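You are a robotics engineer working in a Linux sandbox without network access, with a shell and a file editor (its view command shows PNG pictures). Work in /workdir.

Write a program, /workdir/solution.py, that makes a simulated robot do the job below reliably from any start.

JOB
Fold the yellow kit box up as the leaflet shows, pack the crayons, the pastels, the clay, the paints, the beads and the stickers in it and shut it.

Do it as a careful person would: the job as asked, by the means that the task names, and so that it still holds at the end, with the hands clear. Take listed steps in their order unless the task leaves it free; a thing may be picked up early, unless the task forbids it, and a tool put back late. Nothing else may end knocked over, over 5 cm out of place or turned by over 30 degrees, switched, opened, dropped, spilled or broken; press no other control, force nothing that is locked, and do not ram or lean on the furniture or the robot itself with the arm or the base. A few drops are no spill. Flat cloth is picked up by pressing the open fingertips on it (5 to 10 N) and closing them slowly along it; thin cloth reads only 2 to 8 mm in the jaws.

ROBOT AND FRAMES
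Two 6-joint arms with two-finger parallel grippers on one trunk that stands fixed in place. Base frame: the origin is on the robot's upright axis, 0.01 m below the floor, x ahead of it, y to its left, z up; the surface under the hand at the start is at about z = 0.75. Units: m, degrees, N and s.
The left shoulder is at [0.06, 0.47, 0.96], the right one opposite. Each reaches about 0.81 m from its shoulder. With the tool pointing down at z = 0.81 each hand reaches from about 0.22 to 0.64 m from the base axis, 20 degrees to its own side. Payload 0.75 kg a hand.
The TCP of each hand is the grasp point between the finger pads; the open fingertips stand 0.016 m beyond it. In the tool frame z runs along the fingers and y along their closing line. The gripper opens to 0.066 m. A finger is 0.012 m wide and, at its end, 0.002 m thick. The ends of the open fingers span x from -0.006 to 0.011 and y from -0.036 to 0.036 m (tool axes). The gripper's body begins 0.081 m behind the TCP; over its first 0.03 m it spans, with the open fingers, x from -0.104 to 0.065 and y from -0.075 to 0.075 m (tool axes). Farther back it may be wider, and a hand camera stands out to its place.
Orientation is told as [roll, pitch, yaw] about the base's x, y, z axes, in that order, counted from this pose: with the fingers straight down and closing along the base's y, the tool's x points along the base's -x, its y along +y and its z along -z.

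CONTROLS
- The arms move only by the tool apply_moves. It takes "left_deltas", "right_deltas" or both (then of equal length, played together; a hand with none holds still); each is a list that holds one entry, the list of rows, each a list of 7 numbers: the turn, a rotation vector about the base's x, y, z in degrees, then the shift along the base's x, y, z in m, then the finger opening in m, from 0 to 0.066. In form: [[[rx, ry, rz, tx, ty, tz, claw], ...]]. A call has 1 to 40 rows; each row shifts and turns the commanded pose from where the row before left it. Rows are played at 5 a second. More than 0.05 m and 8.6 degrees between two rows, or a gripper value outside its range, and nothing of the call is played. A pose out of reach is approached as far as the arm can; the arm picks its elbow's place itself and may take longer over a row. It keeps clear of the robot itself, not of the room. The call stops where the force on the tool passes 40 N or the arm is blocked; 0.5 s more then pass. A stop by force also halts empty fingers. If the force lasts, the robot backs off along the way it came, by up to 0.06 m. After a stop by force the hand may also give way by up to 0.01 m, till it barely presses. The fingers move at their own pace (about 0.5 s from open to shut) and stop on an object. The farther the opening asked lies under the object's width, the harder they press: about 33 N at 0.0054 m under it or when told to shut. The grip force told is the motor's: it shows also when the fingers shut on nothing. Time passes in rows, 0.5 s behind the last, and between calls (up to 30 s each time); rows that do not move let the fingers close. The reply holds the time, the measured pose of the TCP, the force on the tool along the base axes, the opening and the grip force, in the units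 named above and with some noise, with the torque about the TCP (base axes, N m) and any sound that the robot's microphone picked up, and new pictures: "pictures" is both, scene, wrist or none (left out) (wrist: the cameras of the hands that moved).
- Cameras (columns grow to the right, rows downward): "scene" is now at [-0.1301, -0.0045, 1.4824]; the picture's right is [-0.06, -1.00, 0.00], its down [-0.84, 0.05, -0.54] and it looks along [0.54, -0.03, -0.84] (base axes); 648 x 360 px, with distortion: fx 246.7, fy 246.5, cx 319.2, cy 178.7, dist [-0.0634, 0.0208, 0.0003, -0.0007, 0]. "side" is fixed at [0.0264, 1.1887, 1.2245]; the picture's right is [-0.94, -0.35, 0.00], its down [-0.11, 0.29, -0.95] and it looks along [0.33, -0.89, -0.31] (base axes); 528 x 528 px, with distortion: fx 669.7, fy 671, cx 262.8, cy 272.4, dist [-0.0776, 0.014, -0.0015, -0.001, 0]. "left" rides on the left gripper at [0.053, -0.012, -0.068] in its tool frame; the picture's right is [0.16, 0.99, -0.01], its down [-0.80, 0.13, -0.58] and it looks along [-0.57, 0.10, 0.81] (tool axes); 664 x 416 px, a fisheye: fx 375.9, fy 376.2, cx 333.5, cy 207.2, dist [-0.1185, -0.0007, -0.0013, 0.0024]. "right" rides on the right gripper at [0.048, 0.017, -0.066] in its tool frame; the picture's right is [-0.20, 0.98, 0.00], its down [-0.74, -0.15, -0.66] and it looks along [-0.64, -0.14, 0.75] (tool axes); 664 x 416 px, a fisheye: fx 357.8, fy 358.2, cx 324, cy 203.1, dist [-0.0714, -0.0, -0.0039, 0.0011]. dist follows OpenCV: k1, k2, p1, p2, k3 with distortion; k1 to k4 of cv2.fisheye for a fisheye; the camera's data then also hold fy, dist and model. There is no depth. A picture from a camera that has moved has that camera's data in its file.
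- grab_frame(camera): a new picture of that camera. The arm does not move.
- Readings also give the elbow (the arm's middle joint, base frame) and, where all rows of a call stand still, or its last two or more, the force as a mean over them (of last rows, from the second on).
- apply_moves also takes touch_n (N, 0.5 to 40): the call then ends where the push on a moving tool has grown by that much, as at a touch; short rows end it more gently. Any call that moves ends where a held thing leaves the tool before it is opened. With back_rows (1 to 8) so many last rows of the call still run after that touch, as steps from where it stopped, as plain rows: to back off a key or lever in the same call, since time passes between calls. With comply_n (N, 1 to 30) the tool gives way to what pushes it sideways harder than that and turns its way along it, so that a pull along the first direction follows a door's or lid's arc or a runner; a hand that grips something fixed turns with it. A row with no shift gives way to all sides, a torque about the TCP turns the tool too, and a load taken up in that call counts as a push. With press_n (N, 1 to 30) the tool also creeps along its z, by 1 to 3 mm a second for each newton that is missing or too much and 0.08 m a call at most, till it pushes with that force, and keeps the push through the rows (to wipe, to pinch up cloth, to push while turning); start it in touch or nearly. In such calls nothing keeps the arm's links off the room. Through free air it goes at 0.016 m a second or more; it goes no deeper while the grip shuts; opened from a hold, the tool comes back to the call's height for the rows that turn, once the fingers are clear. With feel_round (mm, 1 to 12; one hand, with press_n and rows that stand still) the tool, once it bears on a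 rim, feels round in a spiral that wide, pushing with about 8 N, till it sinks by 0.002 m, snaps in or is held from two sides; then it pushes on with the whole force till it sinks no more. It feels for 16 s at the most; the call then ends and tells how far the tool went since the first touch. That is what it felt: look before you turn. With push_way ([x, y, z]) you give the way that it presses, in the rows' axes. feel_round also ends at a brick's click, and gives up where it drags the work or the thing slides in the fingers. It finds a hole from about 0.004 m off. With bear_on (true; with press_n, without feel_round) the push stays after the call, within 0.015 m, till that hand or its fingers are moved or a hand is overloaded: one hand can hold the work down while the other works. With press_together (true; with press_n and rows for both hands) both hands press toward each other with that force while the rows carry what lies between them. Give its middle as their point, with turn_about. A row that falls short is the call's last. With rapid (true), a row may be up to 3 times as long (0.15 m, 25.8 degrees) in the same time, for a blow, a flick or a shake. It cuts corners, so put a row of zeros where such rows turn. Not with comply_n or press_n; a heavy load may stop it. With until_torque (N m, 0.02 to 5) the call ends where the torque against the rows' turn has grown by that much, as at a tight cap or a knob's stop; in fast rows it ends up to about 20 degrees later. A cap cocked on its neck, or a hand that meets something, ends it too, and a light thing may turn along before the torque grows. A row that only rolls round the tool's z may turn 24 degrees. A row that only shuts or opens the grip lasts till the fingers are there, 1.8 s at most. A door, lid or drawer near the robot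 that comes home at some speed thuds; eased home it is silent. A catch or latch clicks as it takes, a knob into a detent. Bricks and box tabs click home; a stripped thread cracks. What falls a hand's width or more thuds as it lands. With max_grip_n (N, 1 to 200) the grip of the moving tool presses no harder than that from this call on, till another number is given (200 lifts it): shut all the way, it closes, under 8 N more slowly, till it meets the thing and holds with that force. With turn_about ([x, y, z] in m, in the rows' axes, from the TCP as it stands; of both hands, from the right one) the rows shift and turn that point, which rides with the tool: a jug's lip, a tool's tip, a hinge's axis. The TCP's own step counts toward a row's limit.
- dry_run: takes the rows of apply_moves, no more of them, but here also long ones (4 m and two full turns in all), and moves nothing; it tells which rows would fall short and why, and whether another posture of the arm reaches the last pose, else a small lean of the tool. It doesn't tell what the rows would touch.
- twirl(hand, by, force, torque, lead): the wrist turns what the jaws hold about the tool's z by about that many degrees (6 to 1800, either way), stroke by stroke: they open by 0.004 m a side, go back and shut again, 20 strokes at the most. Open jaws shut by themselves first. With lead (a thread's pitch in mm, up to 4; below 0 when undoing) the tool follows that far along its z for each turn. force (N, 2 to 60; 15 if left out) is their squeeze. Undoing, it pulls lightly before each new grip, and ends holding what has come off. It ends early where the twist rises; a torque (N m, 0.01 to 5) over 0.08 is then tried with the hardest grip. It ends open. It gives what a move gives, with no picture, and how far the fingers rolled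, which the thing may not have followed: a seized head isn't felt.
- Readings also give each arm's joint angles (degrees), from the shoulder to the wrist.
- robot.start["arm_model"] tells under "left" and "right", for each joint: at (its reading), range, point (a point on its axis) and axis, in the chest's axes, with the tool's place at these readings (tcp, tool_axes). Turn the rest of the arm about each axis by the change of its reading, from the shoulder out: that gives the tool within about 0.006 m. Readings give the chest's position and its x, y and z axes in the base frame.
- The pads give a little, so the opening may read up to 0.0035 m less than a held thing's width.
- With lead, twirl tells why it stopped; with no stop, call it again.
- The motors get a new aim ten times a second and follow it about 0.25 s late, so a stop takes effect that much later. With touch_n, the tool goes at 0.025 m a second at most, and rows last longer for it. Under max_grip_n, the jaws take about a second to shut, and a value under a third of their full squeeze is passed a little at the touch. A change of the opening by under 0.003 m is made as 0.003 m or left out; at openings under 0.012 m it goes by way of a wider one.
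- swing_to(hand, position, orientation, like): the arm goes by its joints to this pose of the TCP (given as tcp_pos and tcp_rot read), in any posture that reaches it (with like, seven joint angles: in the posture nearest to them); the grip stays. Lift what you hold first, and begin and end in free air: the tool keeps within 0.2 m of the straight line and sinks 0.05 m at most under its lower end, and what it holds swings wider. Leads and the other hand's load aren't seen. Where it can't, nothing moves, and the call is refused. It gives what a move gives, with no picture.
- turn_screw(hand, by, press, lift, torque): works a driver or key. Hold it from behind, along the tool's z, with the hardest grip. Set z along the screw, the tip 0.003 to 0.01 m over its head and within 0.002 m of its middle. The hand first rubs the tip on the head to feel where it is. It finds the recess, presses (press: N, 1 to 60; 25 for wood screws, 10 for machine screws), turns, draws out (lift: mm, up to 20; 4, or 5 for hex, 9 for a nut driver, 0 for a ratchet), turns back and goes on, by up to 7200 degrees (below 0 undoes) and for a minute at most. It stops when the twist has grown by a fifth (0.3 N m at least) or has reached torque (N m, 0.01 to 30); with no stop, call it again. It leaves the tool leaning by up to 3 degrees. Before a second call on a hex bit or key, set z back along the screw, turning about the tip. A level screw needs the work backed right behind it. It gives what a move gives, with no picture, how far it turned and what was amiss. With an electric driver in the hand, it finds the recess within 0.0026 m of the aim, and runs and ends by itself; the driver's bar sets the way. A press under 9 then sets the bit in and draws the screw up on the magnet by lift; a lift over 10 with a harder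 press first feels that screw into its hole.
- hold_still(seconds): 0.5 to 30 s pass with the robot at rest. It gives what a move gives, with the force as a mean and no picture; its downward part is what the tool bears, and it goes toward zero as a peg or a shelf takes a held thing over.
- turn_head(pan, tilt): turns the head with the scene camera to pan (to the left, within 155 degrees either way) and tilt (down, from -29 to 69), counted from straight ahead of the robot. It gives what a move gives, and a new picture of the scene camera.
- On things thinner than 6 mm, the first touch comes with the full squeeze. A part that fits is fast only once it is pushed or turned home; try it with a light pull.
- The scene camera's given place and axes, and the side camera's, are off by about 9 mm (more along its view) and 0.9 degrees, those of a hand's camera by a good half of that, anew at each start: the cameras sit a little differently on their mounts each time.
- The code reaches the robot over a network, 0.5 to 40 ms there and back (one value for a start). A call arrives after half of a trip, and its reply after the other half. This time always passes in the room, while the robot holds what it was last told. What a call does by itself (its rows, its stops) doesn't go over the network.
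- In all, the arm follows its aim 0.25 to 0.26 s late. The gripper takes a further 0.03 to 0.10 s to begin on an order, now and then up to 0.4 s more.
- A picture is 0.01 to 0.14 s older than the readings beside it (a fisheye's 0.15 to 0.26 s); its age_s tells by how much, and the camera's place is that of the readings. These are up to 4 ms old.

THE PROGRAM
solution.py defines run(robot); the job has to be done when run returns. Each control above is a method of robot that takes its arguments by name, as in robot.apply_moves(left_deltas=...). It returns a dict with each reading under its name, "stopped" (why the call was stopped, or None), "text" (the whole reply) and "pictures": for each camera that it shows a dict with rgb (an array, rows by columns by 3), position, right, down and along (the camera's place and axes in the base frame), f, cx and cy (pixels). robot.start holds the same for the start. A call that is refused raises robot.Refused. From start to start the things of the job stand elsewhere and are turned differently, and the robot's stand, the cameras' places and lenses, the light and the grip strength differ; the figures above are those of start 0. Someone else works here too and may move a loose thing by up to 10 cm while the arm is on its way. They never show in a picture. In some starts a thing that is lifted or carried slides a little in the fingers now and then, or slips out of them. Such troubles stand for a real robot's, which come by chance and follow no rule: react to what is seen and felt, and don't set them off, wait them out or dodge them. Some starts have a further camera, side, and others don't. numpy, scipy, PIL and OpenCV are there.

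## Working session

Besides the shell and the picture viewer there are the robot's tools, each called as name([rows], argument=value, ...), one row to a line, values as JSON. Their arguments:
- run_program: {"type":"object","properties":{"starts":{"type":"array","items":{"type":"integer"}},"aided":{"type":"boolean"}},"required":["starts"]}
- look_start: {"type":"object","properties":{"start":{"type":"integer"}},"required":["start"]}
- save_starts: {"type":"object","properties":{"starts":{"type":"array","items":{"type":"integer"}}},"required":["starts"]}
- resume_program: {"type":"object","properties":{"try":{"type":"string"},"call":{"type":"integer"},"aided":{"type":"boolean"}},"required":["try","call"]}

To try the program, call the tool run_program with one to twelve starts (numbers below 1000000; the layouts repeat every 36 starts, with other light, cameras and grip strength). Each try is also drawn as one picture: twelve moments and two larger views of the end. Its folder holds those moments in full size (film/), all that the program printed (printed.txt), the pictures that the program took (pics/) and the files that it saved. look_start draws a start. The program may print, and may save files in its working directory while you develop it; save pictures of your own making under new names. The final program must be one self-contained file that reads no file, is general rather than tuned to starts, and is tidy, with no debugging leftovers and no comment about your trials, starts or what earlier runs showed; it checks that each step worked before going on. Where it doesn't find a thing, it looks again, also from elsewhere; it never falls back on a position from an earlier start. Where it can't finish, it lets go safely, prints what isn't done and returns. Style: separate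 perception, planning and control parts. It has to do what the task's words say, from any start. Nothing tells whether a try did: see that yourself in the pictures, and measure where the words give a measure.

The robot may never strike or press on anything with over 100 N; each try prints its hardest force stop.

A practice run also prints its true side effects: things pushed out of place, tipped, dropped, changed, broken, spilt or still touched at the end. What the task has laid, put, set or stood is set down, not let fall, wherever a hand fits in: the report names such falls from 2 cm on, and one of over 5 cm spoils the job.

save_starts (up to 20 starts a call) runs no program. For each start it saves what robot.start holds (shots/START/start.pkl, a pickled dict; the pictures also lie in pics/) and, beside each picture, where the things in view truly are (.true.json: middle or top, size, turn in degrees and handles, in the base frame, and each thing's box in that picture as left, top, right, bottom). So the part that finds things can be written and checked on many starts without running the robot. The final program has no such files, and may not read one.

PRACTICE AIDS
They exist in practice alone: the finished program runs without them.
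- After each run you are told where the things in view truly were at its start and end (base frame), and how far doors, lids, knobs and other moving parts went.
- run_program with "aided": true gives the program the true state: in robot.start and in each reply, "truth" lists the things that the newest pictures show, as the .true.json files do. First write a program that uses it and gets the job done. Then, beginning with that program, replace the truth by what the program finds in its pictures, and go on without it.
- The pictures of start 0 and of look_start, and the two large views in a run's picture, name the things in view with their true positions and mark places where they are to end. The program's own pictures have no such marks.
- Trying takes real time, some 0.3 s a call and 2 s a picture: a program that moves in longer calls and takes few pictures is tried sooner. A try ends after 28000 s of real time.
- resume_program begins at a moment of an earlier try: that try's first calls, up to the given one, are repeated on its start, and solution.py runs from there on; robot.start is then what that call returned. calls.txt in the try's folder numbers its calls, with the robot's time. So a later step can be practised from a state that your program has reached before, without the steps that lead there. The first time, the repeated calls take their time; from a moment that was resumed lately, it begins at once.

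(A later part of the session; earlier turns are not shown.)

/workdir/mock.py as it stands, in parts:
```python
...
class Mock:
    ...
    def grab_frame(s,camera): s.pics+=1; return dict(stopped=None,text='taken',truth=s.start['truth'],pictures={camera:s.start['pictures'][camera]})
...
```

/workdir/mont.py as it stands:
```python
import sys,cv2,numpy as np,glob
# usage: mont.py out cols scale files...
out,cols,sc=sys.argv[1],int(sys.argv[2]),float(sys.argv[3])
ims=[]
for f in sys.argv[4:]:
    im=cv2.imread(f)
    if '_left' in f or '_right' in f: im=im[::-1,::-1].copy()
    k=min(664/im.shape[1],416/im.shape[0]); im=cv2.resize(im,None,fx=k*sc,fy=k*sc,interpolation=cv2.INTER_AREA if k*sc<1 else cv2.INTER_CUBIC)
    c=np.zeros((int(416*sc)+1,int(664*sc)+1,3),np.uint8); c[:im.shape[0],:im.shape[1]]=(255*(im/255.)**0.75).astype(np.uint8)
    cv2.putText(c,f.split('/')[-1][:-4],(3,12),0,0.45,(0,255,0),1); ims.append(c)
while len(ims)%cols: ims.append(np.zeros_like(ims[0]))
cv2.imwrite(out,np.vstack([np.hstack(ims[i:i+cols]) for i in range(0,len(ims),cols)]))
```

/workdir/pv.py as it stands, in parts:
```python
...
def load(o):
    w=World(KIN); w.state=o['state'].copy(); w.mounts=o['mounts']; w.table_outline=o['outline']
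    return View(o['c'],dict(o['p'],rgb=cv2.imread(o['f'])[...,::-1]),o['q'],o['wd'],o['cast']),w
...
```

```bash
cd /workdir && cat src/20_arm.py; grep -n "^def \|^class \|^[A-Z_]* = " src/55_strokes.py src/57_steps.py src/50_plan.py | cut -c1-150
```

```text
# ======================================================================================
# Model of the arms
# ======================================================================================
OPEN = 0.066
TOOL_DOWN = np.diag([-1.0, 1.0, -1.0])
TIP = pose((0.0027, 0, 0.016))  # middle of the fingertips in the tool frame
UPPER_ARM = np.array([0.05955, 0, 0.3])
KINK = np.arctan2(UPPER_ARM[0], UPPER_ARM[2])
FOREARM = 0.3
WRIST_TO_TCP = 0.1997
JOINT_RANGE = DEG * np.array([[-175, -104, 2, -175, -105, -175], [175, 70, 178, 175, 126, 175]])
JOINT_STIFFNESS = np.array([43.0, 265, 227, 78, 37, 10.4])  # N m / rad
SAG_PER_LOAD = DEG * np.array([0, 2.57, 1.70, 3.59, 3.22, 0])
FRICTION = DEG * np.array([0.06, -0.06, 0.11, 0.15, 0.17, 0.18])
FRICTION_PER_LOAD = DEG * np.array([0, 2.01, 0.79, 1.72, 1.07, 0])
START_LEAD = DEG * np.array([0, 0.22, 0.05, 0, 0, 0])
BASE_PLATE = Solid(pose((-0.015, 0, 0.8)), np.array([0.4, 1.2, 0.07]))


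class Kinematics:
    """The nominal chain of one arm, as its readings have it."""

    def __init__(self, hand):
        self.hand = hand
        self.mirror = -1 if hand == "left" else 1
        self.shoulder = np.array([0.06, -0.47 * self.mirror, 0.96])

    def chain(self, q):
        """The TCP's pose, and a point and the direction of each joint's axis."""
        frames = [rotation(Z * q[0])]
        for axis, angle in zip((Y, Y, Z, Y, Z), q[1:]):
            frames.append(frames[-1] @ rotation(axis * angle))
        elbow = self.shoulder + frames[1] @ UPPER_ARM
        wrist = elbow + frames[2][:, 2] * FOREARM
        points = np.array([self.shoulder, self.shoulder, elbow, wrist, wrist, wrist])
        axes = np.array([frame[:, column] for frame, column in zip(frames, (2, 1, 1, 2, 1, 2))])
        return pose(wrist + frames[5][:, 2] * WRIST_TO_TCP, frames[5]), points, axes

    def forward(self, q):
        return self.chain(q)[0]

    def solve(self, tcp, near=None):
        """Joint angles for one or many TCP poses; out of reach, the arm points straight at the pose."""
        x, y, z = (tcp[..., :3, 3] - tcp[..., :3, 2] * WRIST_TO_TCP - self.shoulder).T
        upper = np.linalg.norm(UPPER_ARM)
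        cosine = np.clip((x * x + y * y + z * z - upper ** 2 - FOREARM ** 2) / (2 * upper * FOREARM), -1, 1)
        bend, waist = np.arccos(cosine), np.arctan2(y, x)
        lift = np.arctan2(np.hypot(x, y), z) - KINK - np.arctan2(FOREARM * np.sin(bend), upper + FOREARM * cosine)
        level = (tcp[..., 0, :3] + 1j * tcp[..., 1, :3]).T * np.exp(-1j * waist)
        upright = (tcp[..., 2, :3].T + 1j * level.real) * np.exp(-1j * (lift + bend + KINK))
        q = np.array([waist, lift, bend + KINK, np.arctan2(level[2].imag, upright[2].imag),
                      np.arccos(np.clip(upright[2].real, -1, 1)), np.arctan2(upright[1].real, -upright[0].real)]).T
        if near is None:
            return q
        flipped = q * [1, 1, 1, 1, -1, 1] + [0, 0, 0, np.pi, 0, np.pi]
        return min((near + wrap(option - near) for option in (q, flipped)), key=lambda o: np.abs(o - near).sum())

    def elbows(self, joints):
        return self.shoulder + Rotation.from_euler("ZY", joints[:, :2]).apply(UPPER_ARM)

    def read_tcp(self, reply):
        axes = Rotation.from_euler("xyz", reply[self.hand + "_tcp_rot"], degrees=True).as_matrix()
        return pose(reply[self.hand + "_tcp_pos"], axes @ TOOL_DOWN)

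    def read_joints(self, reply):
        """The joint readings, sharpened by the finer reading of the TCP."""
        signs = [self.mirror, 1, 1, self.mirror, 1, self.mirror]
        coarse = DEG * np.array(reply[self.hand + "_joint angles"])[[0, 1, 3, 4, 5, 6]] * signs
        return self.solve(self.read_tcp(reply), coarse)

    def gravity_load(self, q):
        """The arm's own weight on each joint, as a lever in metres."""
        tcp, points, axes = self.chain(q)
        hand = 0.0784 * tcp[:3, 2] - 0.0026 * tcp[:3, 0]
        forearm = hand + points[3] - points[2]
        upper = points[2] - points[1]
        whole = forearm + 0.783 * upper - 0.111 * cross(axes[1], upper)
        levers = np.array([whole, whole, forearm, hand, hand, hand])
        return axes[:, 1] * levers[:, 0] - axes[:, 0] * levers[:, 1]

    def deflection(self, q, load):
        """How far the joints' aims must lead for the hand to exert a force and a torque at its tip."""
        tcp, points, axes = self.chain(q)
        return np.c_[cross(axes, (tcp @ TIP)[:3, 3] - points), axes] @ load / JOINT_STIFFNESS


def finger_section(height, width):
    """Corners of the finger on the tool's +y side at a height above its tip."""
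    near, far = 0.00764 + 0.204 * height, -0.00218 - 0.356 * height
    inner, outer = width / 2 + 0.0974 * height, width / 2 + 0.00174 + 0.427 * min(height, 0.058)
    return np.array([[x, y, 0.016 - height] for x, y in ((near, outer), (near, inner), (far, inner), (far, outer))])


FINGER = MM * np.array([(2.4, 2, 12, 5), (1.6, 4.5, 2, 8), (6, 8, -12, 8), (-5, 8, -12, 8), (9, 12, -27, 10),
                        (-11, 12, -27, 10), (12, 16, -44, 13), (-15, 16, -44, 13)])
FINGER_SPHERES = 2 * len(FINGER)
BODY = MM * np.array([(x, y, -80, 19) for x in (-11, 13) for y in (-60, -30, 0, 30, 60)]
                     + [(-5, 0, -112, 36), (-5, 0, -152, 36), (0, 0, -200, 45), (-50, 0, -120, 20), (-82, 0, -108, 29)])
FINGER_EDGES = np.concatenate([finger_section(height, 0) - TIP[:3, 3] for height in np.arange(0, 0.06, MM)])


def hand_spheres(widths, mount):
    """For each opening, spheres around the fingers, the gripper's body and its camera, in the tool frame."""
    shut = np.r_[FINGER, FINGER * [1, -1, 1, 1], BODY, [[*(mount[:3, 3] - 0.008 * mount[:3, 2]), 0.017]]]
    spheres = np.tile(shut, (len(widths), 1, 1))
    spheres[:, :FINGER_SPHERES, 1] += np.outer(widths, np.repeat([0.5, -0.5], len(FINGER)))
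    return spheres


src/55_strokes.py:4:CREASE_TORQUE = (0, 14, 28, 70), (0.1, 1.2, 1.3, 0.75)  # degrees of bend, N m for each metre of crease
src/55_strokes.py:5:HOLD_FORCE = -17 * Z
src/55_strokes.py:8:AJAR = 0.004
src/55_strokes.py:9:PRY_TILT = 11
src/55_strokes.py:11:FLIPS = (1, -1)
src/55_strokes.py:14:def tool_axes(pointing, closing):
src/55_strokes.py:20:def leaning(world, hand, point, lean, bearing, spin=0):
src/55_strokes.py:28:def tip_lift(axes):
src/55_strokes.py:33:def waypoint(world, point, axes, width, pace=MEDIUM, force=np.zeros(3), lever=0.0, angles=None, heading=None):
src/55_strokes.py:40:def viewing(world, hand, target, distance, lean, bearing, spin):
src/55_strokes.py:47:def surveying(world, hand, x, y, lean, bearing, spin):
src/55_strokes.py:54:def holding(world, hand, x, y, lean, bearing, spin):
src/55_strokes.py:64:class Crease:
src/55_strokes.py:119:def crease_length(name):
src/55_strokes.py:123:def steps(start, end, size):
src/55_strokes.py:127:def flap_folding(world, hand, name, bend, press, along, lean, flip, last_tilt):
src/55_strokes.py:155:def shifted(start, shift):
src/55_strokes.py:159:def raised(start, height):
src/55_strokes.py:163:def ear_folding(world, hand, name, bend, lean, bearing, flip):
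src/55_strokes.py:192:def dragging(world, hand, motion, name, along, lean, flip):
src/55_strokes.py:202:def front_chain(wall, curl):
src/55_strokes.py:209:def front_raising(world, hand, along, lean, flip):
src/55_strokes.py:260:def front_locking(world, hand, lean, flip):
src/55_strokes.py:302:def handling(world, hand, pack, lean, flip):
src/55_strokes.py:322:def raking(world, hand, pack, way, press, lean, flip):
src/55_strokes.py:336:def hooking(world, hand, pack, way, lean, flip):
src/55_strokes.py:352:def staying(world, hand, q):
src/55_strokes.py:356:def wall_holding(world, hand, along, lean, flip):
src/55_strokes.py:368:def lid_lifting(world, hand, name, along, pitch, flip):
src/55_strokes.py:386:def lid_turn(world):
src/55_strokes.py:391:def lid_chain(wall, turn):
src/55_strokes.py:396:def lid_swinging(world, hand, along, lean, flip, tilt):
src/55_strokes.py:419:def flap_tucking(world, hand, lean, flip):
src/55_strokes.py:445:def lid_pressing(world, hand, lean, bearing, spin):
src/55_strokes.py:453:def backing(world, hand, end, lean, spin):
src/55_strokes.py:466:def lid_nudging(world, hand, lean, spin):
src/57_steps.py:4:LEANS = (-40, -30, -20, -10, 0, 10, 20, 30, 40)
src/57_steps.py:5:HOLD_SPOTS = {"floor": (-0.06, -0.02, 0.02, 0.06), "middle": (0, 0.02, 0.04), "front": (-0.04, -0.01),
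src/57_steps.py:8:SLOTS = {"crayons": (-0.047, -0.026), "clay": (0.009, -0.031), "paints": (0.056, -0.038),
src/57_steps.py:10:PACKING_ROOM = np.array([(-0.082, -0.078, -WALL), (0.082, 0.087, WALL)])
src/57_steps.py:11:BESIDE_PACKS = ["floor", "back wall", "lid", "left side", "right side"]
src/57_steps.py:12:LID_HELD = {"back wall": 90, "lid": 68}
src/57_steps.py:13:HIDING_PLACES = np.array([(-0.12, 0, 0), (-0.12, 0.25, 0), (0, 0.35, 0)])  # behind the box, as the head sees it
src/57_steps.py:14:MIDDLE = np.array([0.38, 0.03])  # where both hands reach the box well
src/57_steps.py:15:HANDY = 0.42  # the distance from its shoulder at which a hand takes things best
src/57_steps.py:16:EASY = 3.0  # a cost at which moving the box is not worth while
src/57_steps.py:22:def family(name):
src/57_steps.py:31:def side_step(side):
src/57_steps.py:38:def ear_step(name, bend):
src/57_steps.py:46:def lid_part_step(name, bend, press, least):
src/57_steps.py:53:RAISE_FRONT = Step(["left"], front_raising, dict(along=(-0.025, 0, 0.025), lean=LEANS, flip=FLIPS),
src/57_steps.py:55:LOCK_FRONT = Step(["left"], front_locking, dict(lean=LEANS, flip=FLIPS),
src/57_steps.py:59:LIFT_LID = Step(["right"], lid_lifting,
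src/57_steps.py:62:SWING_LID = Step(["right"], lid_swinging, dict(along=(-0.02, 0, 0.02), lean=LEANS, flip=FLIPS, tilt=(38, 45)),
src/57_steps.py:64:TUCK_FLAP = Step(["left"], flap_tucking, dict(lean=LEANS, flip=FLIPS), NAMES, ["back wall"], SWING_LID.outcome, 0)
src/57_steps.py:65:NUDGE_LID = Step(["right"], lid_nudging, dict(lean=(30, 40, 50), spin=FLIPS),
src/57_steps.py:67:PRESS_LID = Step(HANDS, lid_pressing, dict(lean=(10, 25, 40), bearing=(-30, 0, 30), spin=(0, 180)),
src/57_steps.py:69:FOLDING = [[side_step(side) for side in HANDS],
src/57_steps.py:77:def holds(world, hand, spot, name):
src/57_steps.py:93:def first_eye(world, plan):
src/57_steps.py:97:def plan_survey(world, cameras, changes, busy):
src/57_steps.py:121:def plan_views(world, point):
src/57_steps.py:136:def slots(world, name):
src/57_steps.py:143:def nearer_hand(place):
src/57_steps.py:147:def packing_step(world, name):
src/57_steps.py:155:def is_inside(world, pack):
src/57_steps.py:159:def is_packed(world, name, pack, neatly):
src/57_steps.py:166:def is_free(world, name, spot):
src/57_steps.py:174:def nearer_spots(world, name):
src/57_steps.py:183:def is_short(take, put):
src/57_steps.py:189:def plan_transfer(world, name, goals):
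src/57_steps.py:201:def plan_rake(world, name):
src/57_steps.py:220:def plan_tidying(world, name):
src/57_steps.py:233:def pairings(world, steps):
src/57_steps.py:241:def placements(world):
src/57_steps.py:261:def plan_drag(world, motion):
src/57_steps.py:270:def better_placement(world, groups, least):
src/57_steps.py:289:def plan_slide(world, merit):
src/57_steps.py:296:def plan_room(world, points):
src/57_steps.py:302:def plan_return(world):
src/50_plan.py:9:PARKED = {"left": DEG * np.array([-15, 5, 80, 0, 85, 0]), "right": DEG * np.array([15, 5, 80, 0, 85, 0])}
src/50_plan.py:10:PARKING = {hand: (q, OPEN) for hand, q in PARKED.items()}
src/50_plan.py:12:UNMOVED = np.eye(4)
src/50_plan.py:15:def shortfall(value, good, worst):
src/50_plan.py:20:def cheapest(plans):
src/50_plan.py:24:def posture_cost(q):
src/50_plan.py:32:def sphere_gap(first, second):
src/50_plan.py:36:def solid_gaps(spheres, frames, halves):
src/50_plan.py:42:class Room:
src/50_plan.py:112:def key_waypoints(stroke):
src/50_plan.py:123:def likeness(first, second):
src/50_plan.py:130:class Options:
src/50_plan.py:171:def strain(world, worker, holder):
src/50_plan.py:185:NO_TEAM = Team(np.inf, None, None, None)
src/50_plan.py:188:def best_team(world, pairings, motion=UNMOVED):
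```

```bash
cd /workdir && sed -n 54,62p src/55_strokes.py; sed -n 200,300p src/55_strokes.py; sed -n 53,58p src/57_steps.py; sed -n 77,92p src/57_steps.py; sed -n 120,208p src/50_plan.py; sed -n 1,75p src/65_watch.py
```

```text
def holding(world, hand, x, y, lean, bearing, spin):
    """Both fingertips press the flat card onto the table."""
    axes = leaning(world, hand, (x, y, 0), lean, bearing, spin)
    pressing = waypoint(world, (x, y, CARD + tip_lift(axes)), axes, OPEN, SLOW, HOLD_FORCE)
    return {"approach": [raised(pressing, HOVER), raised(pressing, 0.008)],
            "land": [pressing._replace(load=0.4 * pressing.load)],
            "hold": [pressing],
            "leave": [raised(pressing, 0), raised(pressing, HOVER)]}



def front_chain(wall, curl):
    """With the front wall at one angle and the two creases above it sharing another: angles, edge, direction."""
    top = min(curl, np.pi / 2)
    edge = WALL * polar(wall) + 0.007 * polar(wall + top) + 0.0465 * polar(wall + curl)
    return {"front wall": wall, "wall top": top, "inner wall": curl - top}, edge, wall + curl


def front_raising(world, hand, along, lean, flip):
    """Pries up the front flaps, nips the crease at the front wall's top and pulls that wall up by the inner one.

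    That crease has to be the first of the two up there to give, or the tabs will not reach their slots.
    """
    crease = Crease(world, "front wall", along, lean, flip)
    first_wall = world.angles["front wall"] / DEG
    first_curl = (world.angles["wall top"] + world.angles["inner wall"]) / DEG

    def lifting(wall, curl, force=0.0, gap=0.0):
        angles, edge, direction = front_chain(wall * DEG, curl * DEG)
        squeeze = np.interp(wall + curl, (18, 50), (4.5, 0)) if force else 0
        return crease.push(edge, direction, PRY_TILT, force, squeeze, gap,
                           np.interp(wall + curl + 3 * (first_wall + first_curl), (30, 90), (0.003, 0.02)),
                           pace=SLOW if force else MEDIUM, angles=angles,
                           width=np.interp(wall + curl, (45, 70), (OPEN, 0.034)))

    def nipping(wall, direction, share=1.0):
        angles, edge, _ = front_chain(wall * DEG, (direction - wall) * DEG)
        point = 0.032 * polar(wall * DEG) + CARD / 2 * polar((wall + 90) * DEG)
        force = 9 * polar((wall - 90) * DEG) + 3.5 * polar((direction + 90) * DEG)
        return crease.place(-1, point, 82 - direction, (edge - point) @ polar((direction - 87.6) * DEG) + CARD / 2,
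                            pace=SLOW if share else MEDIUM, force=crease.vector(share * force), angles=angles)

    def pulling(wall, direction, force=0.0, width=0.0):
        return crease.place(0, WALL * polar(wall * DEG) + 0.015 * polar(direction * DEG), 90 - direction, width,
                            pace=SLOW if force else MEDIUM, force=crease.vector(force * polar(direction * DEG)),
                            angles=front_chain(wall * DEG, (direction - wall) * DEG)[0])

    if first_wall + first_curl < 10:
        stroke = crease.prying(crease.edge("inner wall"), 0.01, 0.036)
    else:
        near = (lifting(first_wall, first_curl, gap=0.015) if first_curl < 42
                else pulling(first_wall, first_wall + first_curl, width=0.036))
        stroke = {"approach": [raised(near, 0.055), near]}
    if first_curl < 42:
        states = ((0, 0, 0.2), (3, 3, 0.5), (7, 7, 1.1), (12, 11, 2), (18, 13, 2.3),
                  (30, 12, 2), (42, 10, 2), (54, 8, 1.7), (65, 8, 1.5))
        top = max(65 - first_curl, first_wall)
        stroke["lift"] = [lifting(min(first_wall + wall, top), first_curl + curl, force)
                          for wall, curl, force in states]
        stroke["nip"] = [nipping(top - 3, top + first_curl + 5, 0),
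                         *(nipping(*state) for state in np.linspace((top - 12, top + first_curl + 12), (6, 105), 5))]
    gripped = (4, 100) if "nip" in stroke else (first_wall, first_wall + first_curl)
    stroke["grip"] = [pulling(*gripped)]
    stroke["fold"] = [pulling(*state, 4) for state in np.linspace(gripped, (58, 113), 6)[1:]]
    stroke["unload"] = [pulling(48, 103), pulling(36, 92)] + [pulling(36, 92, width=0.036)] * 3
    stroke["leave"] = [raised(stroke["unload"][-1], 0.055)]
    return stroke


def front_locking(world, hand, lean, flip):
    """The outer finger stands the front wall up and the inner one rolls the inner wall down over the ears.

    Its tabs scrape on the floor, so the hand rocks while it squeezes; that lifts them over to their slots.
    """
    crease = Crease(world, "front wall", 0, lean, flip)

    def standing(wall, force=0.0, gap=0.0):
        normal = polar(wall + np.pi / 2)
        point = np.interp(wall / DEG, (35, 70), (0.042, 0.037)) * polar(wall) - CARD / 2 * normal + (gap, 0)
        return crease.place(1, point, np.interp(wall / DEG, (50, 90), (50, 67)),
                            force=crease.vector(force * normal), angles=front_chain(wall, 58 * DEG)[0])

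    def rolling(curl):
        angles, edge, direction = front_chain(np.pi / 2, curl * DEG)
        overlap = np.interp(curl, (66, 96), (0.013, 0.008))
        point = edge - overlap * polar(direction) - CARD / 2 * polar(direction + np.pi / 2)
        across, up = CARD / 2 - point[0], point[1] - np.interp(curl, (36, 80, 128), (0.037, 0.032, 0.016))
        force = np.interp(curl, (90, 130), (-2, 0)), np.interp(curl, (40, 80, 100, 128, 145), (0, -2, -8, -6, -3))
        return crease.place(-1, point, np.arctan2(up, across) / DEG, np.hypot(across, up), pace=SLOW, angles=angles,
                            force=crease.vector(force))

    def astride(outward, up, width, down=0, tilt=0, pace=MEDIUM):
        return crease.place(0, (outward, up), tilt, width, pace=pace, force=-down * Z,
                            angles=front_chain(np.pi / 2, np.pi)[0])

    start, middle = world.angles["front wall"], -0.0035
    return {"approach": [raised(standing(start, gap=0.018), 0.03), standing(start, gap=0.018)],
            "stand": [standing(wall, 2) for wall in steps(start, np.pi / 2, 12 * DEG)],
            "roll": [rolling(curl) for curl in (36, 36, 52, 66)],
            "bend": [rolling(curl) for curl in (80, 96, 104, 112, 128)],
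            "close": [rolling(145), astride(-0.0125, 0.007, 0.028, 4, pace=SLOW)],
            "squeeze": [astride(-0.008, 0.007, 0)],
            "rock": [astride(-0.005, 0.008, 0, tilt=15, pace=SLOW)] * 5 + [astride(middle, 0.008, 0)],
            "regrip": [astride(middle, 0.008, 0.014)] * 3
            + [astride(middle, 0.017, width) for width in (0.014, 0.014, 0)],
            "drag": [astride(middle, 0.014, 0, 7), astride(middle, 0.012, 0, 14)],
            "home": [astride(middle, 0.009, 0, 18)],
            "reopen": [astride(middle, 0.01, 0), astride(middle, 0.01, 0.024), astride(middle, 0.014, 0.024)],
            "leave": [astride(middle, 0.018, 0.04), raised(astride(middle, 0.018, 0.04), 0.06)]}

RAISE_FRONT = Step(["left"], front_raising, dict(along=(-0.025, 0, 0.025), lean=LEANS, flip=FLIPS),
                   family("front wall"), ["middle"], {"front wall": 37, "wall top": 54, "inner wall": 3}, (22, 40))
LOCK_FRONT = Step(["left"], front_locking, dict(lean=LEANS, flip=FLIPS),
                  family("front wall") + ["left front ear", "right front ear"], ["floor"],
                  {"front wall": 90, "wall top": 80, "inner wall": 100, "left side": 89, "right side": 89,
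                   "left front ear": 90, "right front ear": 90}, 80)
def holds(world, hand, spot, name):
    """The ways to hold the box at a spot while the named panel is folded."""
    if spot is None:
        return Options(world, hand, staying, dict(q=[PARKED[hand]]))
    if spot in ("back wall", "front wall"):
        end = 1 if spot == "back wall" else -1
        return Options(world, hand, backing, dict(end=[end], lean=(30, 40, 50), spin=FLIPS), NAMES)
    if spot == "wall":
        return Options(world, hand, wall_holding, dict(along=(0.03, 0.04, 0.05), lean=(30, 38, 46), flip=FLIPS),
                       family("front wall") + ["right front ear"])
    flat = [name for name, frame in panel_frames(world.angles).items() if frame[2, 2] > 0.99]
    across = [x for x in (-0.04, 0.0, 0.04) if x * cross(Z, PANELS[name].axis)[0] <= 0]
    choices = dict(x=across, y=HOLD_SPOTS[spot], lean=(15, 28, 38), bearing=(-50, -25, 0, 25, 50), spin=(0, 180))
    return Options(world, hand, holding, choices, flat)


    return kept


def likeness(first, second):
    """The share of their choices that two plans have in common."""
    if (first.hand, first.make.func) != (second.hand, second.make.func):
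        return 0
    return np.mean([value == second.make.keywords[key] for key, value in first.make.keywords.items()])


class Options:
    """The ways in which one hand might do a stroke: one for each combination of the choices."""

    def __init__(self, world, hand, make, choices, touched=(), margin=0.0):
        self.world, self.hand, self.touched, self.margin, self.room = world, hand, touched, margin, Room(world)
        makers = [partial(make, world, hand, **dict(zip(choices, values)))
                  for values in itertools.product(*choices.values())]
        drafts = [Plan((maker.keywords.get("lean", 0) / 55) ** 2, hand, maker(), None, maker) for maker in makers]
        self.drafts = [draft._replace(cost=draft.cost + sum(likeness(draft, plan) ** 4 for plan in world.failed_plans))
                       for draft in drafts if draft.stroke]
        self.waypoints = [key_waypoints(draft.stroke) for draft in self.drafts]
        self.tips = np.array([point.tip for points in self.waypoints for point in points]).reshape(-1, 4, 4)
        self.firsts = np.cumsum([0] + [len(points) for points in self.waypoints])[:-1]

    def reach(self, motion):
        """The joints at all waypoints and the cost of each way's postures, were the box moved by `motion`."""
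        joints = self.world.joints_for(self.hand, motion @ self.tips)
        jumps = np.abs(joints - np.roll(joints, 1, 0)).max(1) > 100 * DEG
        jumps[self.firsts] = False
        costs = np.maximum.reduceat(np.where(jumps, np.inf, posture_cost(joints)), self.firsts)
        return joints, costs + [draft.cost for draft in self.drafts]

    def plans(self, motion=UNMOVED):
        """The ways that are within reach and clear of everything else, the best first."""
        joints, costs = self.reach(motion)
        found = []
        for draft, points, first, cost in zip(self.drafts, self.waypoints, self.firsts, costs):
            if cost == np.inf or not all(within(self.world.table_outline, (motion @ point.tip)[:3, 3], 0.045)
                                         for point in draft.stroke.get("land", ())):
                continue
            part = slice(first, first + len(points))
            widths, angles = [point.width for point in points], [point.angles for point in points]
            spheres = self.room.spheres(self.hand, motion @ self.tips[part], joints[part], widths)
            clearance = self.room.clearances(spheres, self.touched, angles, motion).min() - self.margin
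            if clearance > LEAST_CLEARANCE:
                travel = np.abs(joints[first] - PARKED[self.hand]).sum()
                cost += 3 * shortfall(clearance, GOOD_CLEARANCE, 0) + 0.02 * travel
                found.append(draft._replace(cost=cost, spheres=spheres.reshape(-1, 4)))
        return sorted(found, key=lambda plan: plan.cost)


def strain(world, worker, holder):
    """How nearly the working hand turns or tips the box under the holding one."""
    hold = holder.stroke.get("hold", holder.stroke["approach"])[0]
    if not hold.load[2] < -1:
        return 0
    levers, forces = np.array([(point.tip[:3, 3] - hold.tip[:3, 3], point.load[:3]) for phase in worker.stroke.values()
                               for point in phase]).transpose(1, 0, 2)
    forces[:, 2] = np.maximum(forces[:, 2], 0)
    torques = cross(levers, forces)
    bearing = transform(inverse(world.box), hold.tip[:3, 3] + cross(Z, torques) / (forces[:, 2:] + hold.load[2]))
    return (np.abs(torques[:, 2]).max() / 0.52) ** 4 + shortfall(np.abs(bearing[:, 0]).max(), 0.05, 0.11)


Team = namedtuple("Team", "cost step worker holder")
NO_TEAM = Team(np.inf, None, None, None)


def best_team(world, pairings, motion=UNMOVED):
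    """The best plans for a working and a holding hand that keep clear of each other.

    Each pairing is a step with the Options of both hands.
    """
    best = NO_TEAM
    for step, working, holding in pairings:
        workers = working.plans(motion)
        holders = holding.plans(motion) if workers else []
        for worker in workers:
            for holder in holders:
                if worker.cost + holder.cost >= best.cost - 0.3:
                    break
                if sphere_gap(worker.spheres[::7], holder.spheres) > 8 * MM:
                    gap = sphere_gap(worker.spheres, holder.spheres)
                    cost = worker.cost + holder.cost + 3 * shortfall(gap, 35 * MM, 8 * MM)
                    if gap > 8 * MM and cost < best.cost:
                        best = cheapest([best, Team(cost + strain(world, worker, holder), step, worker, holder)])
    return best


# ======================================================================================
# Control: looking
# ======================================================================================
CALIBRATION_VIEWS = 7
PLATE_POINTS = np.array(list(itertools.product(np.linspace(0, 0.16, 8), np.linspace(-0.35, 0.35, 20), [0.83])))


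class Watcher:
    """Takes the cameras to where they see what is needed and keeps the world up to date."""

    def __init__(self, arms):
        self.arms, self.world, self.robot = arms, arms.world, arms.robot
        self.packed = set()
        self.cameras = {view.camera: View(view.camera, view.lens, view.joints, {view.camera: AJAR})
                        for view in arms.look(*HANDS)}

    def go(self, stations, rest=0):
        try:
            self.arms.swing(stations, rest)
        except Failure:
            self.arms.back_off()
            self.arms.swing(stations, rest)

    def overview(self, pan=0):
        self.go(PARKING)
        return self.arms.views(self.robot.turn_head(pan=pan, tilt=52))[0]

    def note_things(self, view):
        """Updates the things around the box; tells which packs were seen."""
        seen = find_packs(view, self.world, [name for name in PACKS if name not in self.packed])
        self.world.things.update(seen)
        return seen

    def look_from(self, *plans):
        self.go(self.arms.first_stations(*plans), rest=3)
        return self.arms.look(*(plan.hand for plan in plans))

    def survey(self, expected=None, before=None, busy=None):
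        """Finds the box anew, first from the head and then with the hands, of which one may be busy.

        `expected` holds the degrees to which creases have gone; where that is in doubt, `before` holds their
        former angles.
        """
        world, expected = self.world, {name: angle * DEG for name, angle in (expected or {}).items()}
        changes = {name: angle - before[name] for name, angle in expected.items() if before}
        world.expect(expected)
        state, scene = world.state.copy(), self.arms.look("scene")[0] if busy else self.overview()
        locate_box(world, changes, scene)
        self.note_things(scene)
        plans = plan_survey(world, self.cameras, changes, {busy: self.arms.servos[busy].q} if busy else {})
        views = self.look_from(*plans) if plans else []
        world.state = state
        locate_box(world, changes, scene, *views)
        return views

    def inspect(self, name, near, tolerance=np.inf):
        """A pack as the hands' cameras show it near a place, or None.

        They look from further sides if it shows poorly or lies farther from that place than `tolerance`.
        """
        world, best, pack = self.world, -1, near
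        for plan in itertools.islice(plan_views(world, near.pose[:3, 3]), 3):
            self.go({other(plan.hand): PARKING[other(plan.hand)]})
            view, = self.look_from(plan)
            found = find_pack_near(view, world, name, near)
            best, pack = max((best, pack), (plainness(view, world, name, found), found), key=lambda entry: entry[0])
            if best > 0.62 and displacement(pack, near.pose) < tolerance:
                break
        return pack

    def search_box(self, name):
        glimpses = [find_pack_near(view, self.world, name) for view in self.survey()]
        return self.inspect(name, next(filter(None, glimpses), slots(self.world, name)[0]))

    def search(self, name):
```

```bash
cd /workdir && cat > solution.py <<'E'
def run(robot):
    print(robot.start['text'])
    for c in ('scene','left','right','side'):
        r=robot.grab_frame(camera=c)
    for t in r.get('truth',()):
        if 'now' in t: print(t['name'], round(t['now'],1))
E
cp solution.py peek.py
```

```text
(no output)
```

resume_program(try="093_start1034", call=211, aided=true)

```text
start 1034: the program ran to its end; ended at 506 s after 4 calls; force stops 2, the hardest at 40 N; side effects: kit box is still touched; kit box front is still touched; kit box inner is still touched; picture: runs/094_start1034/film.png
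truly, at the start (base frame, m): yellow kit box middle [0.411, -0.036, 0.733], turned 161.0 degrees; crayons middle [0.619, 0.227, 0.74], turned 59.0 degrees; yellow kit box inside top [0.41, -0.037, 0.735], turned 161.0 degrees; pastels middle [0.379, 0.246, 0.741], turned -120.0 degrees; clay middle [0.298, -0.476, 0.743], turned 98.0 degrees; paints middle [0.502, 0.336, 0.741], turned -23.0 degrees; beads middle [0.476, -0.544, 0.742], turned 1.0 degrees; stickers middle [0.463, -0.439, 0.739], turned -7.0 degrees; yellow kit box lid middle [0.338, -0.252, 0.733], turned to 0.0 degrees (shut 90.0, open 0.0); yellow kit box back wall middle [0.373, -0.146, 0.733], turned to -0.0 degrees (shut 90.0, open 0.0); yellow kit box left lid wing middle [0.442, -0.291, 0.733], turned to 0.0 degrees (shut 90.0, open 0.0); yellow kit box left back ear middle [0.489, -0.185, 0.733], turned to 0.0 degrees (shut 90.0, open 0.0); yellow kit box right lid wing middle [0.231, -0.219, 0.733], turned to 0.0 degrees (shut 90.0, open 0.0); yellow kit box right back ear middle [0.259, -0.107, 0.733], turned to 0.0 degrees (shut 90.0, open 0.0); yellow kit box lid flap middle [0.303, -0.353, 0.733], turned to 0.0 degrees (shut 90.0, open 0.0); yellow kit box right side middle [0.296, 0.003, 0.733], turned to 0.0 degrees (shut 90.0, open 0.0)
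truly, at the end (base frame, m): yellow kit box middle [0.367, -0.033, 0.733], turned 170.0 degrees; crayons middle [0.619, 0.227, 0.74], turned 59.0 degrees; yellow kit box inside top [0.367, -0.035, 0.735], turned 170.0 degrees; pastels middle [0.379, 0.246, 0.741], turned -120.0 degrees; clay middle [0.298, -0.476, 0.743], turned 98.0 degrees; paints middle [0.502, 0.336, 0.741], turned -23.0 degrees; beads middle [0.476, -0.544, 0.742], turned 1.0 degrees; stickers middle [0.463, -0.439, 0.739], turned -7.0 degrees; yellow kit box inner wall middle [0.377, 0.021, 0.798], turned to 0.5 degrees (shut 90.0, open 0.0); yellow kit box wall top middle [0.381, 0.045, 0.784], turned to 49.4 degrees (shut 90.0, open 0.0); yellow kit box back wall middle [0.346, -0.148, 0.734], turned to -0.1 degrees (shut 90.0, open 0.0); yellow kit box front wall middle [0.382, 0.052, 0.758], turned to 100.5 degrees (shut 90.0, open 0.0); yellow kit box left front ear middle [0.463, 0.018, 0.764], turned to 135.5 degrees (shut 90.0, open 0.0); yellow kit box right front ear middle [0.291, 0.044, 0.762], turned to 148.5 degrees (shut 90.0, open 0.0); yellow kit box left back ear middle [0.455, -0.167, 0.755], turned to -12.4 degrees (shut 90.0, open 0.0); yellow kit box right back ear middle [0.237, -0.127, 0.755], turned to -18.5 degrees (shut 90.0, open 0.0)
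truly, parts that move: yellow kit box lid turns from 90 (shut) to 0 (open) degrees: 0 at the start, 0 to 0 on the way, -0 at the end; yellow kit box back wall turns from 90 (shut) to 0 (open) degrees: -0 at the start, -0.1 to 0.7 on the way, -0.1 at the end; yellow kit box left lid wing turns from 90 (shut) to 0 (open) degrees: 0 at the start, 0 to 0.1 on the way, 0.1 at the end; yellow kit box left back ear turns from 90 (shut) to 0 (open) degrees: 0 at the start, -27.9 to 0 on the way, -12.4 at the end; yellow kit box right lid wing turns from 90 (shut) to 0 (open) degrees: 0 at the start, 0 to 0 on the way, 0 at the end; yellow kit box right back ear turns from 90 (shut) to 0 (open) degrees: 0 at the start, -40.5 to 0 on the way, -18.5 at the end; yellow kit box lid flap turns from 90 (shut) to 0 (open) degrees: 0 at the start, 0 to 0 on the way, 0 at the end; yellow kit box right side turns from 90 (shut) to 0 (open) degrees: 0 at the start, 0 to 149.8 on the way, 79.5 at the end
time_s: 506.3
left_tcp_pos: [0.3799, 0.0314, 0.8071]
left_tcp_rot: [-22.5, 0.0, -10.9]
left_wrist_force: [3.9, -2.1, 4.8]
left_torque: [0.46, 0.13, -0.1]
left_width: 0.0546
left_gripper_force: 33.2
left_joint angles: [47.4, 40.3, 0.0, 81.7, 24.9, 47.0, 21.1]
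left_elbow: [0.2221, 0.2939, 1.1501]
right_tcp_pos: [0.3566, -0.1046, 0.7512]
right_tcp_rot: [-0.5, 29.0, -79.2]
right_wrist_force: [1.4, -0.3, 2.8]
right_torque: [-0.05, 0.09, 0.15]
right_width: 0.0658
right_gripper_force: 0.4
right_joint angles: [40.6, 37.7, 0.0, 104.0, 49.8, 33.9, 78.5]
right_elbow: [0.2351, -0.3201, 1.1611]
left joints allow a turn about the tool's z of: [190.0, -150.0]
chest position: [-0.0001, 0.0001, 0.9598]
chest axes: [[1.0, 0.0, 0.0003], [0.0, 1.0, -0.0001], [-0.0003, 0.0001, 1.0]]
head pan, tilt: [-0.1, 52.1]
stops so far: 2, the hardest at 40 N
stopped in row 12 (left hand): the force on the tool passed its limit at 40 N (the readings are from after the stop); the commanded pose is now the measured one
yellow kit box inner wall 0.5
yellow kit box wall top 49.4
yellow kit box back wall -0.1
yellow kit box front wall 100.5
yellow kit box left front ear 135.5
yellow kit box right front ear 148.5
yellow kit box left back ear -12.4
yellow kit box right back ear -18.5
```

```bash
cd /workdir && ls runs/094_start1034/pics | tail -8; P=runs/094_start1034/pics; python3 mont.py m.png 2 0.95 $(ls $P/*.png | tail -4); sed -n 28,52p src/57_steps.py; sed -n 69,75p src/57_steps.py; sed -n 64,190p src/55_strokes.py
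```

```text
251_scene.json
251_scene.png
252_left.json
252_left.png
253_right.json
253_right.png
254_side.json
254_side.png
    return members + [PANELS[name].parent]


def side_step(side):
    name = side + " side"
    choices = dict(along=(-0.07, -0.04, -0.01, 0.01, 0.04, 0.07), lean=LEANS, flip=FLIPS, last_tilt=(0, 20))
    return Step(HANDS, partial(flap_folding, name=name, bend=148 * DEG, press=7), choices, family(name), ["floor"],
                {name: 86, side + " front ear": -11, side + " back ear": -15}, 74)


def ear_step(name, bend):
    hand, spots = ("left", ["back"]) if "front" in name else ("right", ["front", "wall"])
    choices = dict(lean=(0, 10, 20, 30), bearing=range(-80, 81, 20), flip=FLIPS)
    touched = family(name) + ["floor", "front wall", "wall top", "inner wall", "back wall", "lid"]
    return Step([hand], partial(ear_folding, name=name, bend=bend * DEG), choices, touched, spots,
                {name: 0.58 * bend}, 55)


def lid_part_step(name, bend, press, least):
    along = (-0.05, -0.025, 0, 0.025, 0.05) if name == "lid flap" else (-0.025, 0, 0.025, 0.05)
    choices = dict(along=along, lean=LEANS, flip=FLIPS, last_tilt=(-20, 0, 20))
    return Step(["right"], partial(flap_folding, name=name, bend=bend * DEG, press=press), choices, family("lid"),
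                ["lid"], {name: 0.6 * bend}, least)


FOLDING = [[side_step(side) for side in HANDS],
           [ear_step(side + " front ear", 140) for side in HANDS],
           [RAISE_FRONT],
           [LOCK_FRONT],
           [ear_step(side + " back ear", 150) for side in HANDS],
           [lid_part_step(side + " lid wing", 162, 3, 89) for side in HANDS] + [lid_part_step("lid flap", 102, 0, 44)]]

class Crease:
    """Places the open hand across a level crease. Points are (outward, up) from the crease."""

    def __init__(self, world, name, along, lean, flip):
        panel = PANELS[name]
        self.world, self.axis, self.outward, self.flip = world, panel.axis, cross(Z, panel.axis), flip
        self.origin = panel.pivot + along * np.abs(panel.axis)
        self.upright = tool_axes(-Z * np.cos(lean * DEG) - np.abs(panel.axis) * np.sin(lean * DEG),
                                 flip * self.outward)

    def vector(self, pair):
        return pair[0] * self.outward + pair[1] * Z

    def edge(self, name):
        """How far outward a flat panel ends."""
        outline = PANELS[name].outline - self.origin
        corners = np.c_[outline @ self.axis, outline @ self.outward]
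        return max(a[1] + (b[1] - a[1]) * a[0] / (a[0] - b[0])
                   for a, b in zip(corners, np.roll(corners, -1, 0)) if a[0] * b[0] <= 0 and a[0] != b[0])

    def place(self, finger, point, tilt, width=OPEN, bearer=0, **more):
        """The tip of the outer (+1) or inner (-1) finger at a point, the hand tilted outward."""
        axes = rotation(-self.axis * tilt * DEG) @ self.upright
        middle = self.origin + self.vector(point) - finger * self.flip * axes[:, 1] * width / 2
        return waypoint(self.world, middle + tip_lift(axes) * Z, axes, width,
                        lever=bearer * self.flip * width / 2, **more)

    def push(self, edge, direction, tilt, force=0.0, squeeze=0.0, gap=0.0, overlap=0.011, **more):
        """The outer finger behind a panel that ends at `edge` and runs at the angle `direction`.

        `force` acts across the panel and `squeeze` along it.
        """
        face, normal = max(direction, (84.5 - tilt) * DEG), polar(direction + np.pi / 2)
        point = edge - CARD / 2 * normal - overlap * polar(face) - gap * polar(face + np.pi / 2)
        point[1] = max(point[1], -MM)
        return self.place(1, point, tilt, bearer=1,
                          force=self.vector(force * normal - squeeze * polar(direction)), **more)

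    def prying(self, length, jog, lift):
        """The outer finger slides along the table to a cut edge and jogs it up, to get farther under it each time."""
        def at(gap, height, down, push, **more):
            return self.place(1, (length + gap, height - MM), PRY_TILT, bearer=1, pace=SLOW,
                              force=self.vector((-push, -down)), **more)

        heading = self.world.box[:3, :3] @ self.vector((-0.4, 1))
        return {"approach": [raised(at(0.007, 0, 0, 0), height) for height in (HOVER, 0.008)],
                "land": [at(0.007, 0, 5, 0)],
                "hop": [at(0.007, 0.001, 0, 0), at(0.0035, 0.001, 0, 0)],
                "wedge": [at(0.0035, 0, 0, 0), at(0.0035, 0, 4, 0), at(0.002, 0, 4, 3)]
                + [at(0, 0, down, 6, heading=heading) for down in np.linspace(4, 1, 9)],
                "jog": [at(0, jog, -0.5, 6, heading=heading)],
                "back": [at(0, jog, 0, 1.5), at(0.007, jog, 0, 0), at(0.007, jog, 0, 0), at(0.007, 0.001, 0, 0)],
                "retreat": [at(0.009, lift, 0, 0), at(0.009, lift, 0, 0), at(0.009, 0.002, 0, 0)]}


def crease_length(name):
    return np.ptp(PANELS[name].outline @ PANELS[name].axis)


def steps(start, end, size):
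    return np.linspace(start, end, max(2, int(np.ceil(abs(end - start) / size)) + 1))


def flap_folding(world, hand, name, bend, press, along, lean, flip, last_tilt):
    """Pries a flap off the table if it is flat, and folds it over to the angle `bend`.

    While the flap is low, the finger slants so much that the edge cannot slide off it.
    """
    crease = Crease(world, name, along, lean, flip)
    length, start = crease.edge(name), max(world.angles[name], 0)

    def at(angle, loaded=False, press=0.0, gap=0.0):
        turned = (angle - start) / DEG
        force = loaded * np.interp(turned, *CREASE_TORQUE) * crease_length(name) / length
        squeeze = loaded * np.interp(angle / DEG, (22, 68), (7, 0))
        tilt = np.interp(angle / DEG, (0, 8, 20, 40, 120), (PRY_TILT + 4, 22, 22, PRY_TILT, last_tilt))
        overlap = min(length * np.sin(start) + np.interp(turned, (30, 70), (0.0015, 0.011)), 0.011)
        return crease.push(length * polar(angle), angle, tilt, force + press, squeeze, gap, overlap,
                           pace=SLOW if turned < 40 else MEDIUM, angles={name: angle})

    lift, rest = [at(start + angle * DEG, True) for angle in (0, 7, 14, 21, 28, 35)], 0.55 * bend
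    if start < 15 * DEG:
        stroke = {**crease.prying(length, 3.5 * MM, 0.024), "loosen": lift, "lift": lift}
    else:
        stroke = {"approach": [raised(at(start, gap=0.008), 0.05), at(start, gap=0.008)], "lift": lift}
    stroke["fold"] = [at(angle, True) for angle in steps(start + 44 * DEG, bend, 11 * DEG)] + [at(bend, True, press)]
    stroke["unload"] = [at(angle) for angle in steps(bend, rest, 20 * DEG)] + [at(rest, gap=0.006)]
    stroke["leave"] = [raised(stroke["unload"][-1], 0.04)]
    return stroke


def shifted(start, shift):
    return start._replace(tip=pose(shift) @ start.tip)


def raised(start, height):
    return shifted(start, height * Z)._replace(pace=FAST, load=NO_LOAD)


def ear_folding(world, hand, name, bend, lean, bearing, flip):
    """One finger sweeps an ear inward to the angle `bend`.

    It pushes low, so as not to tip the side wall, and far from the crease, so that the angle comes out right.
    """
    panel, width = PANELS[name], 0.04
    aim = np.sign(panel.pivot) * (0.108, EAR_CREASE + 0.046, 0)
    pointing = leaning(world, hand, panel.pivot, lean, bearing)[:, 2]
    sound = []

    def at(angle, push=0.0, gap=0.0):
        frame, facing = (panel_frames({**world.angles, name: each})[name]
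                         for each in (angle, np.clip(angle, 0, 80 * DEG)))
        axes = tool_axes(pointing, -flip * facing[:3, 2])
        finger = aim + (FINGER_EDGES * [1, flip, 1]) @ axes.T @ frame[:3, :3]
        _, along, depths = finger[within(panel.outline, finger)].T
        sound.append(np.cos(angle) * (depths.max() - depths[:4].max()) < 3 * MM
                     and np.all(depths[np.abs(along) < EAR_CREASE + 0.02] < depths.max() - 2 * MM))
        point = transform(frame, aim - (depths.max() + gap) * Z) - flip * axes[:, 1] * width / 2
        return waypoint(world, point, axes, width, force=push * frame[:3, 2], angles={name: angle})

    start, rest = world.angles[name], 0.55 * bend
    stroke = {"approach": [raised(at(start, gap=0.022), 0.06), at(start, gap=0.02)],
              "fold": [at(angle, EAR_FORCE) for angle in steps(start, bend, 15 * DEG)],
              "unload": [at(angle) for angle in steps(bend, rest, 20 * DEG)] + [at(rest, gap=0.008)],
              "leave": [raised(at(rest, gap=0.008), 0.06)]}
    return all(sound) and stroke
```

View /workdir/m.png

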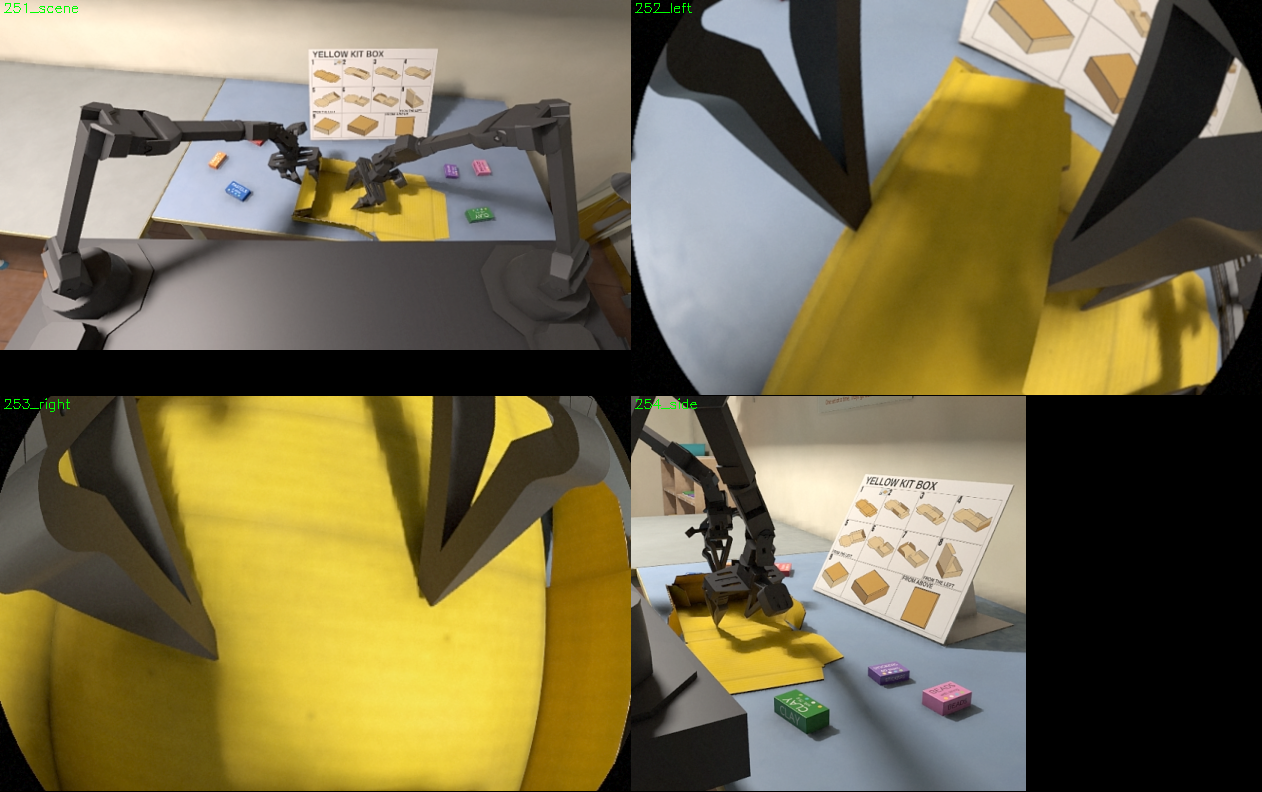

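```bash
cd /workdir && cat > peek.py <<'E'
def run(robot):
    A={}
    for c in ('scene','left','right'):
        for t in robot.grab_frame(camera=c).get('truth',()):
            if 'now' in t and abs(t['now'])>1: A[t['name'][15:]]=round(t['now'],1)
    print(A, robot.start.get('left_width'), robot.start.get('stopped'))
E
cp peek.py solution.py
# state before the lock in earlier aided runs
python3 - <<'E'
import pickle,glob
rows=[]
for f in sorted(glob.glob('runs/07[7-9]_*/log.pkl')+glob.glob('runs/072_*/log.pkl')):
    P=pickle.load(open(f,'rb'))
    if 'f1' not in P['marks']: continue
    out=[]
    for m in ('s','e','f1'):
        n=P['marks'][m]['n']; A={}
        for e in P['log']:
            if n-5<=e['n']<=n and e['pictures']:
                for t in e.get('truth',()):
                    if 'now' in t: A[t['name'][15:]]=t['now']
        keys={'s':['left side','right side'],'e':['left side','right side','left front ear','right front ear'],'f1':['left side','right side','left front ear','right front ear','front wall','wall top']}[m]
        out.append(' '.join('%3.0f'%A.get(k,-99) for k in keys))
    print(f.split('/')[1].ljust(13),' | '.join(out), '| calls', P['marks']['f2']['n']-P['marks']['f1']['n'] if 'f2' in P['marks'] else None)
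E
```

```text
072_start100  -99  88 | -99  84  77  78 |  78 -99  77  78  33  49 | calls 27
072_start103   86  85 |  81  82  75  77 |  78  79  75  77  37  49 | calls 29
072_start106   85  83 | -99 -99  79  79 | -99  77  79  79  30  49 | calls 30
072_start109   86 -99 |  80 -99  80  76 | -99  77  80  76  30  48 | calls 66
072_start112   84  94 |  81 -99  79  81 |  79  83  80  81  34  48 | calls 46
072_start115  -99  84 |  79 -99  78  76 | -99  77  78  76  29  52 | calls 29
072_start50    86  82 |  81 -99  77  79 | -99  77  77  78  31  51 | calls 30
072_start63    84  81 |  81 -99  80  76 | -99  74  80  76  32  49 | calls 46
072_start65    86  83 |  82 -99  76  76 | -99  76  76  76  33  48 | calls 31
072_start66    86  84 |  81  81  79  78 |  80  79  79  78  32  52 | calls 31
072_start88    85  87 |  80  81  78  78 |  78 -99  78  78  33  49 | calls 29
072_start93   -99  86 |  79  83  76  78 |  77  79  76  78  33  46 | calls 28
077_start115   85  84 |  81 -99  82  76 | -99  75  82  76  31  50 | calls 29
077_start118   85  81 |  78  79  80  84 |  78  79  80  84  37  46 | calls 29
077_start121   86  85 |  82  80  83  82 |  81  80  83  82  30  51 | calls 28
077_start124   87  89 | -99  81  78  77 | -99  80  78  77  32  48 | calls 29
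077_start127   85  87 | -99  83  82  80 |  80 -99  82  80  32  48 | calls 29
077_start130   83  91 |  78  84  80  77 |  78  82  80  77  34  48 | calls 67
077_start133   86  87 | -99  82  82  79 | -99  80  82  79  34  50 | calls 31
077_start136  -99  88 |  80  84  81  78 | -99  80  81  78  33  48 | calls 48
077_start139   85 -99 |  78 -99  76  80 |  77  80  76  80  32  51 | calls 28
077_start142   86 -99 | -99 -99  82  84 |  80  74  82  84  31  49 | calls 31
077_start65    86  82 |  81 -99  81  80 | -99  77  81  79  32  50 | calls 29
077_start88    85  86 |  80  80  81  81 |  80 -99  81  81  32  48 | calls 35
078_start144   84 -99 |  80  80  82  83 |  80  80  82  84  34  49 | calls 32
078_start147   87  88 |  79 -99  82  82 |  79  80  82  82  32  51 | calls 33
078_start149   86  87 | -99 -99  79  82 | -99  80  78  82  32  57 | calls 30
078_start150   87  81 |  82 -99  81  81 |  81  75  81  81  34  46 | calls 29
078_start152   86  87 |  81  82  82  82 |  81  82  82  82  32  50 | calls 29
078_start153   86  86 |  82  81  82  82 | -99  81  82  82  31  53 | calls 32
078_start155   85  90 | -99  84  79  80 | -99  82  79  80  33  53 | calls 30
078_start156   86 -99 |  80  78  82  79 |  80 -99  82  79  34  49 | calls 31
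078_start159   85  86 |  80  79  82  77 | -99  78  82  77  29  49 | calls 29
078_start161   86  83 |  76  79  80  80 | -99  78  80  80  35  46 | calls 93
078_start162   84  86 |  82  81  81  80 | -99  80  81  80  33  48 | calls 33
079_start145   88  86 |  82 -99  81  76 | -99  77  81  76  34  51 | calls 31
079_start146   86  86 |  80 -99  77  80 |  79 -99  77  80  30  50 | calls 30
079_start148   86  87 |  81  78  82  78 |  80  78  82  78  32  54 | calls 32
079_start155   83  90 | -99  84  79  78 | -99  81  79  78  36  48 | calls 28
079_start161   88 -99 |  77  77  81  78 | -99  77  81  78  34  47 | calls 75
079_start164   86  89 |  82  81  79  79 |  79 -99  79  79  35  49 | calls 28
079_start167   84  87 |  78  84  82  81 |  78  82  82  81  38  45 | calls 46
079_start168  -99  88 | -99  82  79  80 | -99  81  79  80  37  50 | calls 30
079_start170   85 -99 |  81  81  84  79 | -99  80  83  79  31  49 | calls 29
079_start176   86 -99 |  80 -99  80  82 | -99  79  80  82  32  51 | calls 30
079_start177   86  86 |  80 -99  78  80 |  79  80  78  80  32  49 | calls 30
079_start179   86  86 |  80  79  76  80 | -99  79  76  80  29  52 | calls 29
```

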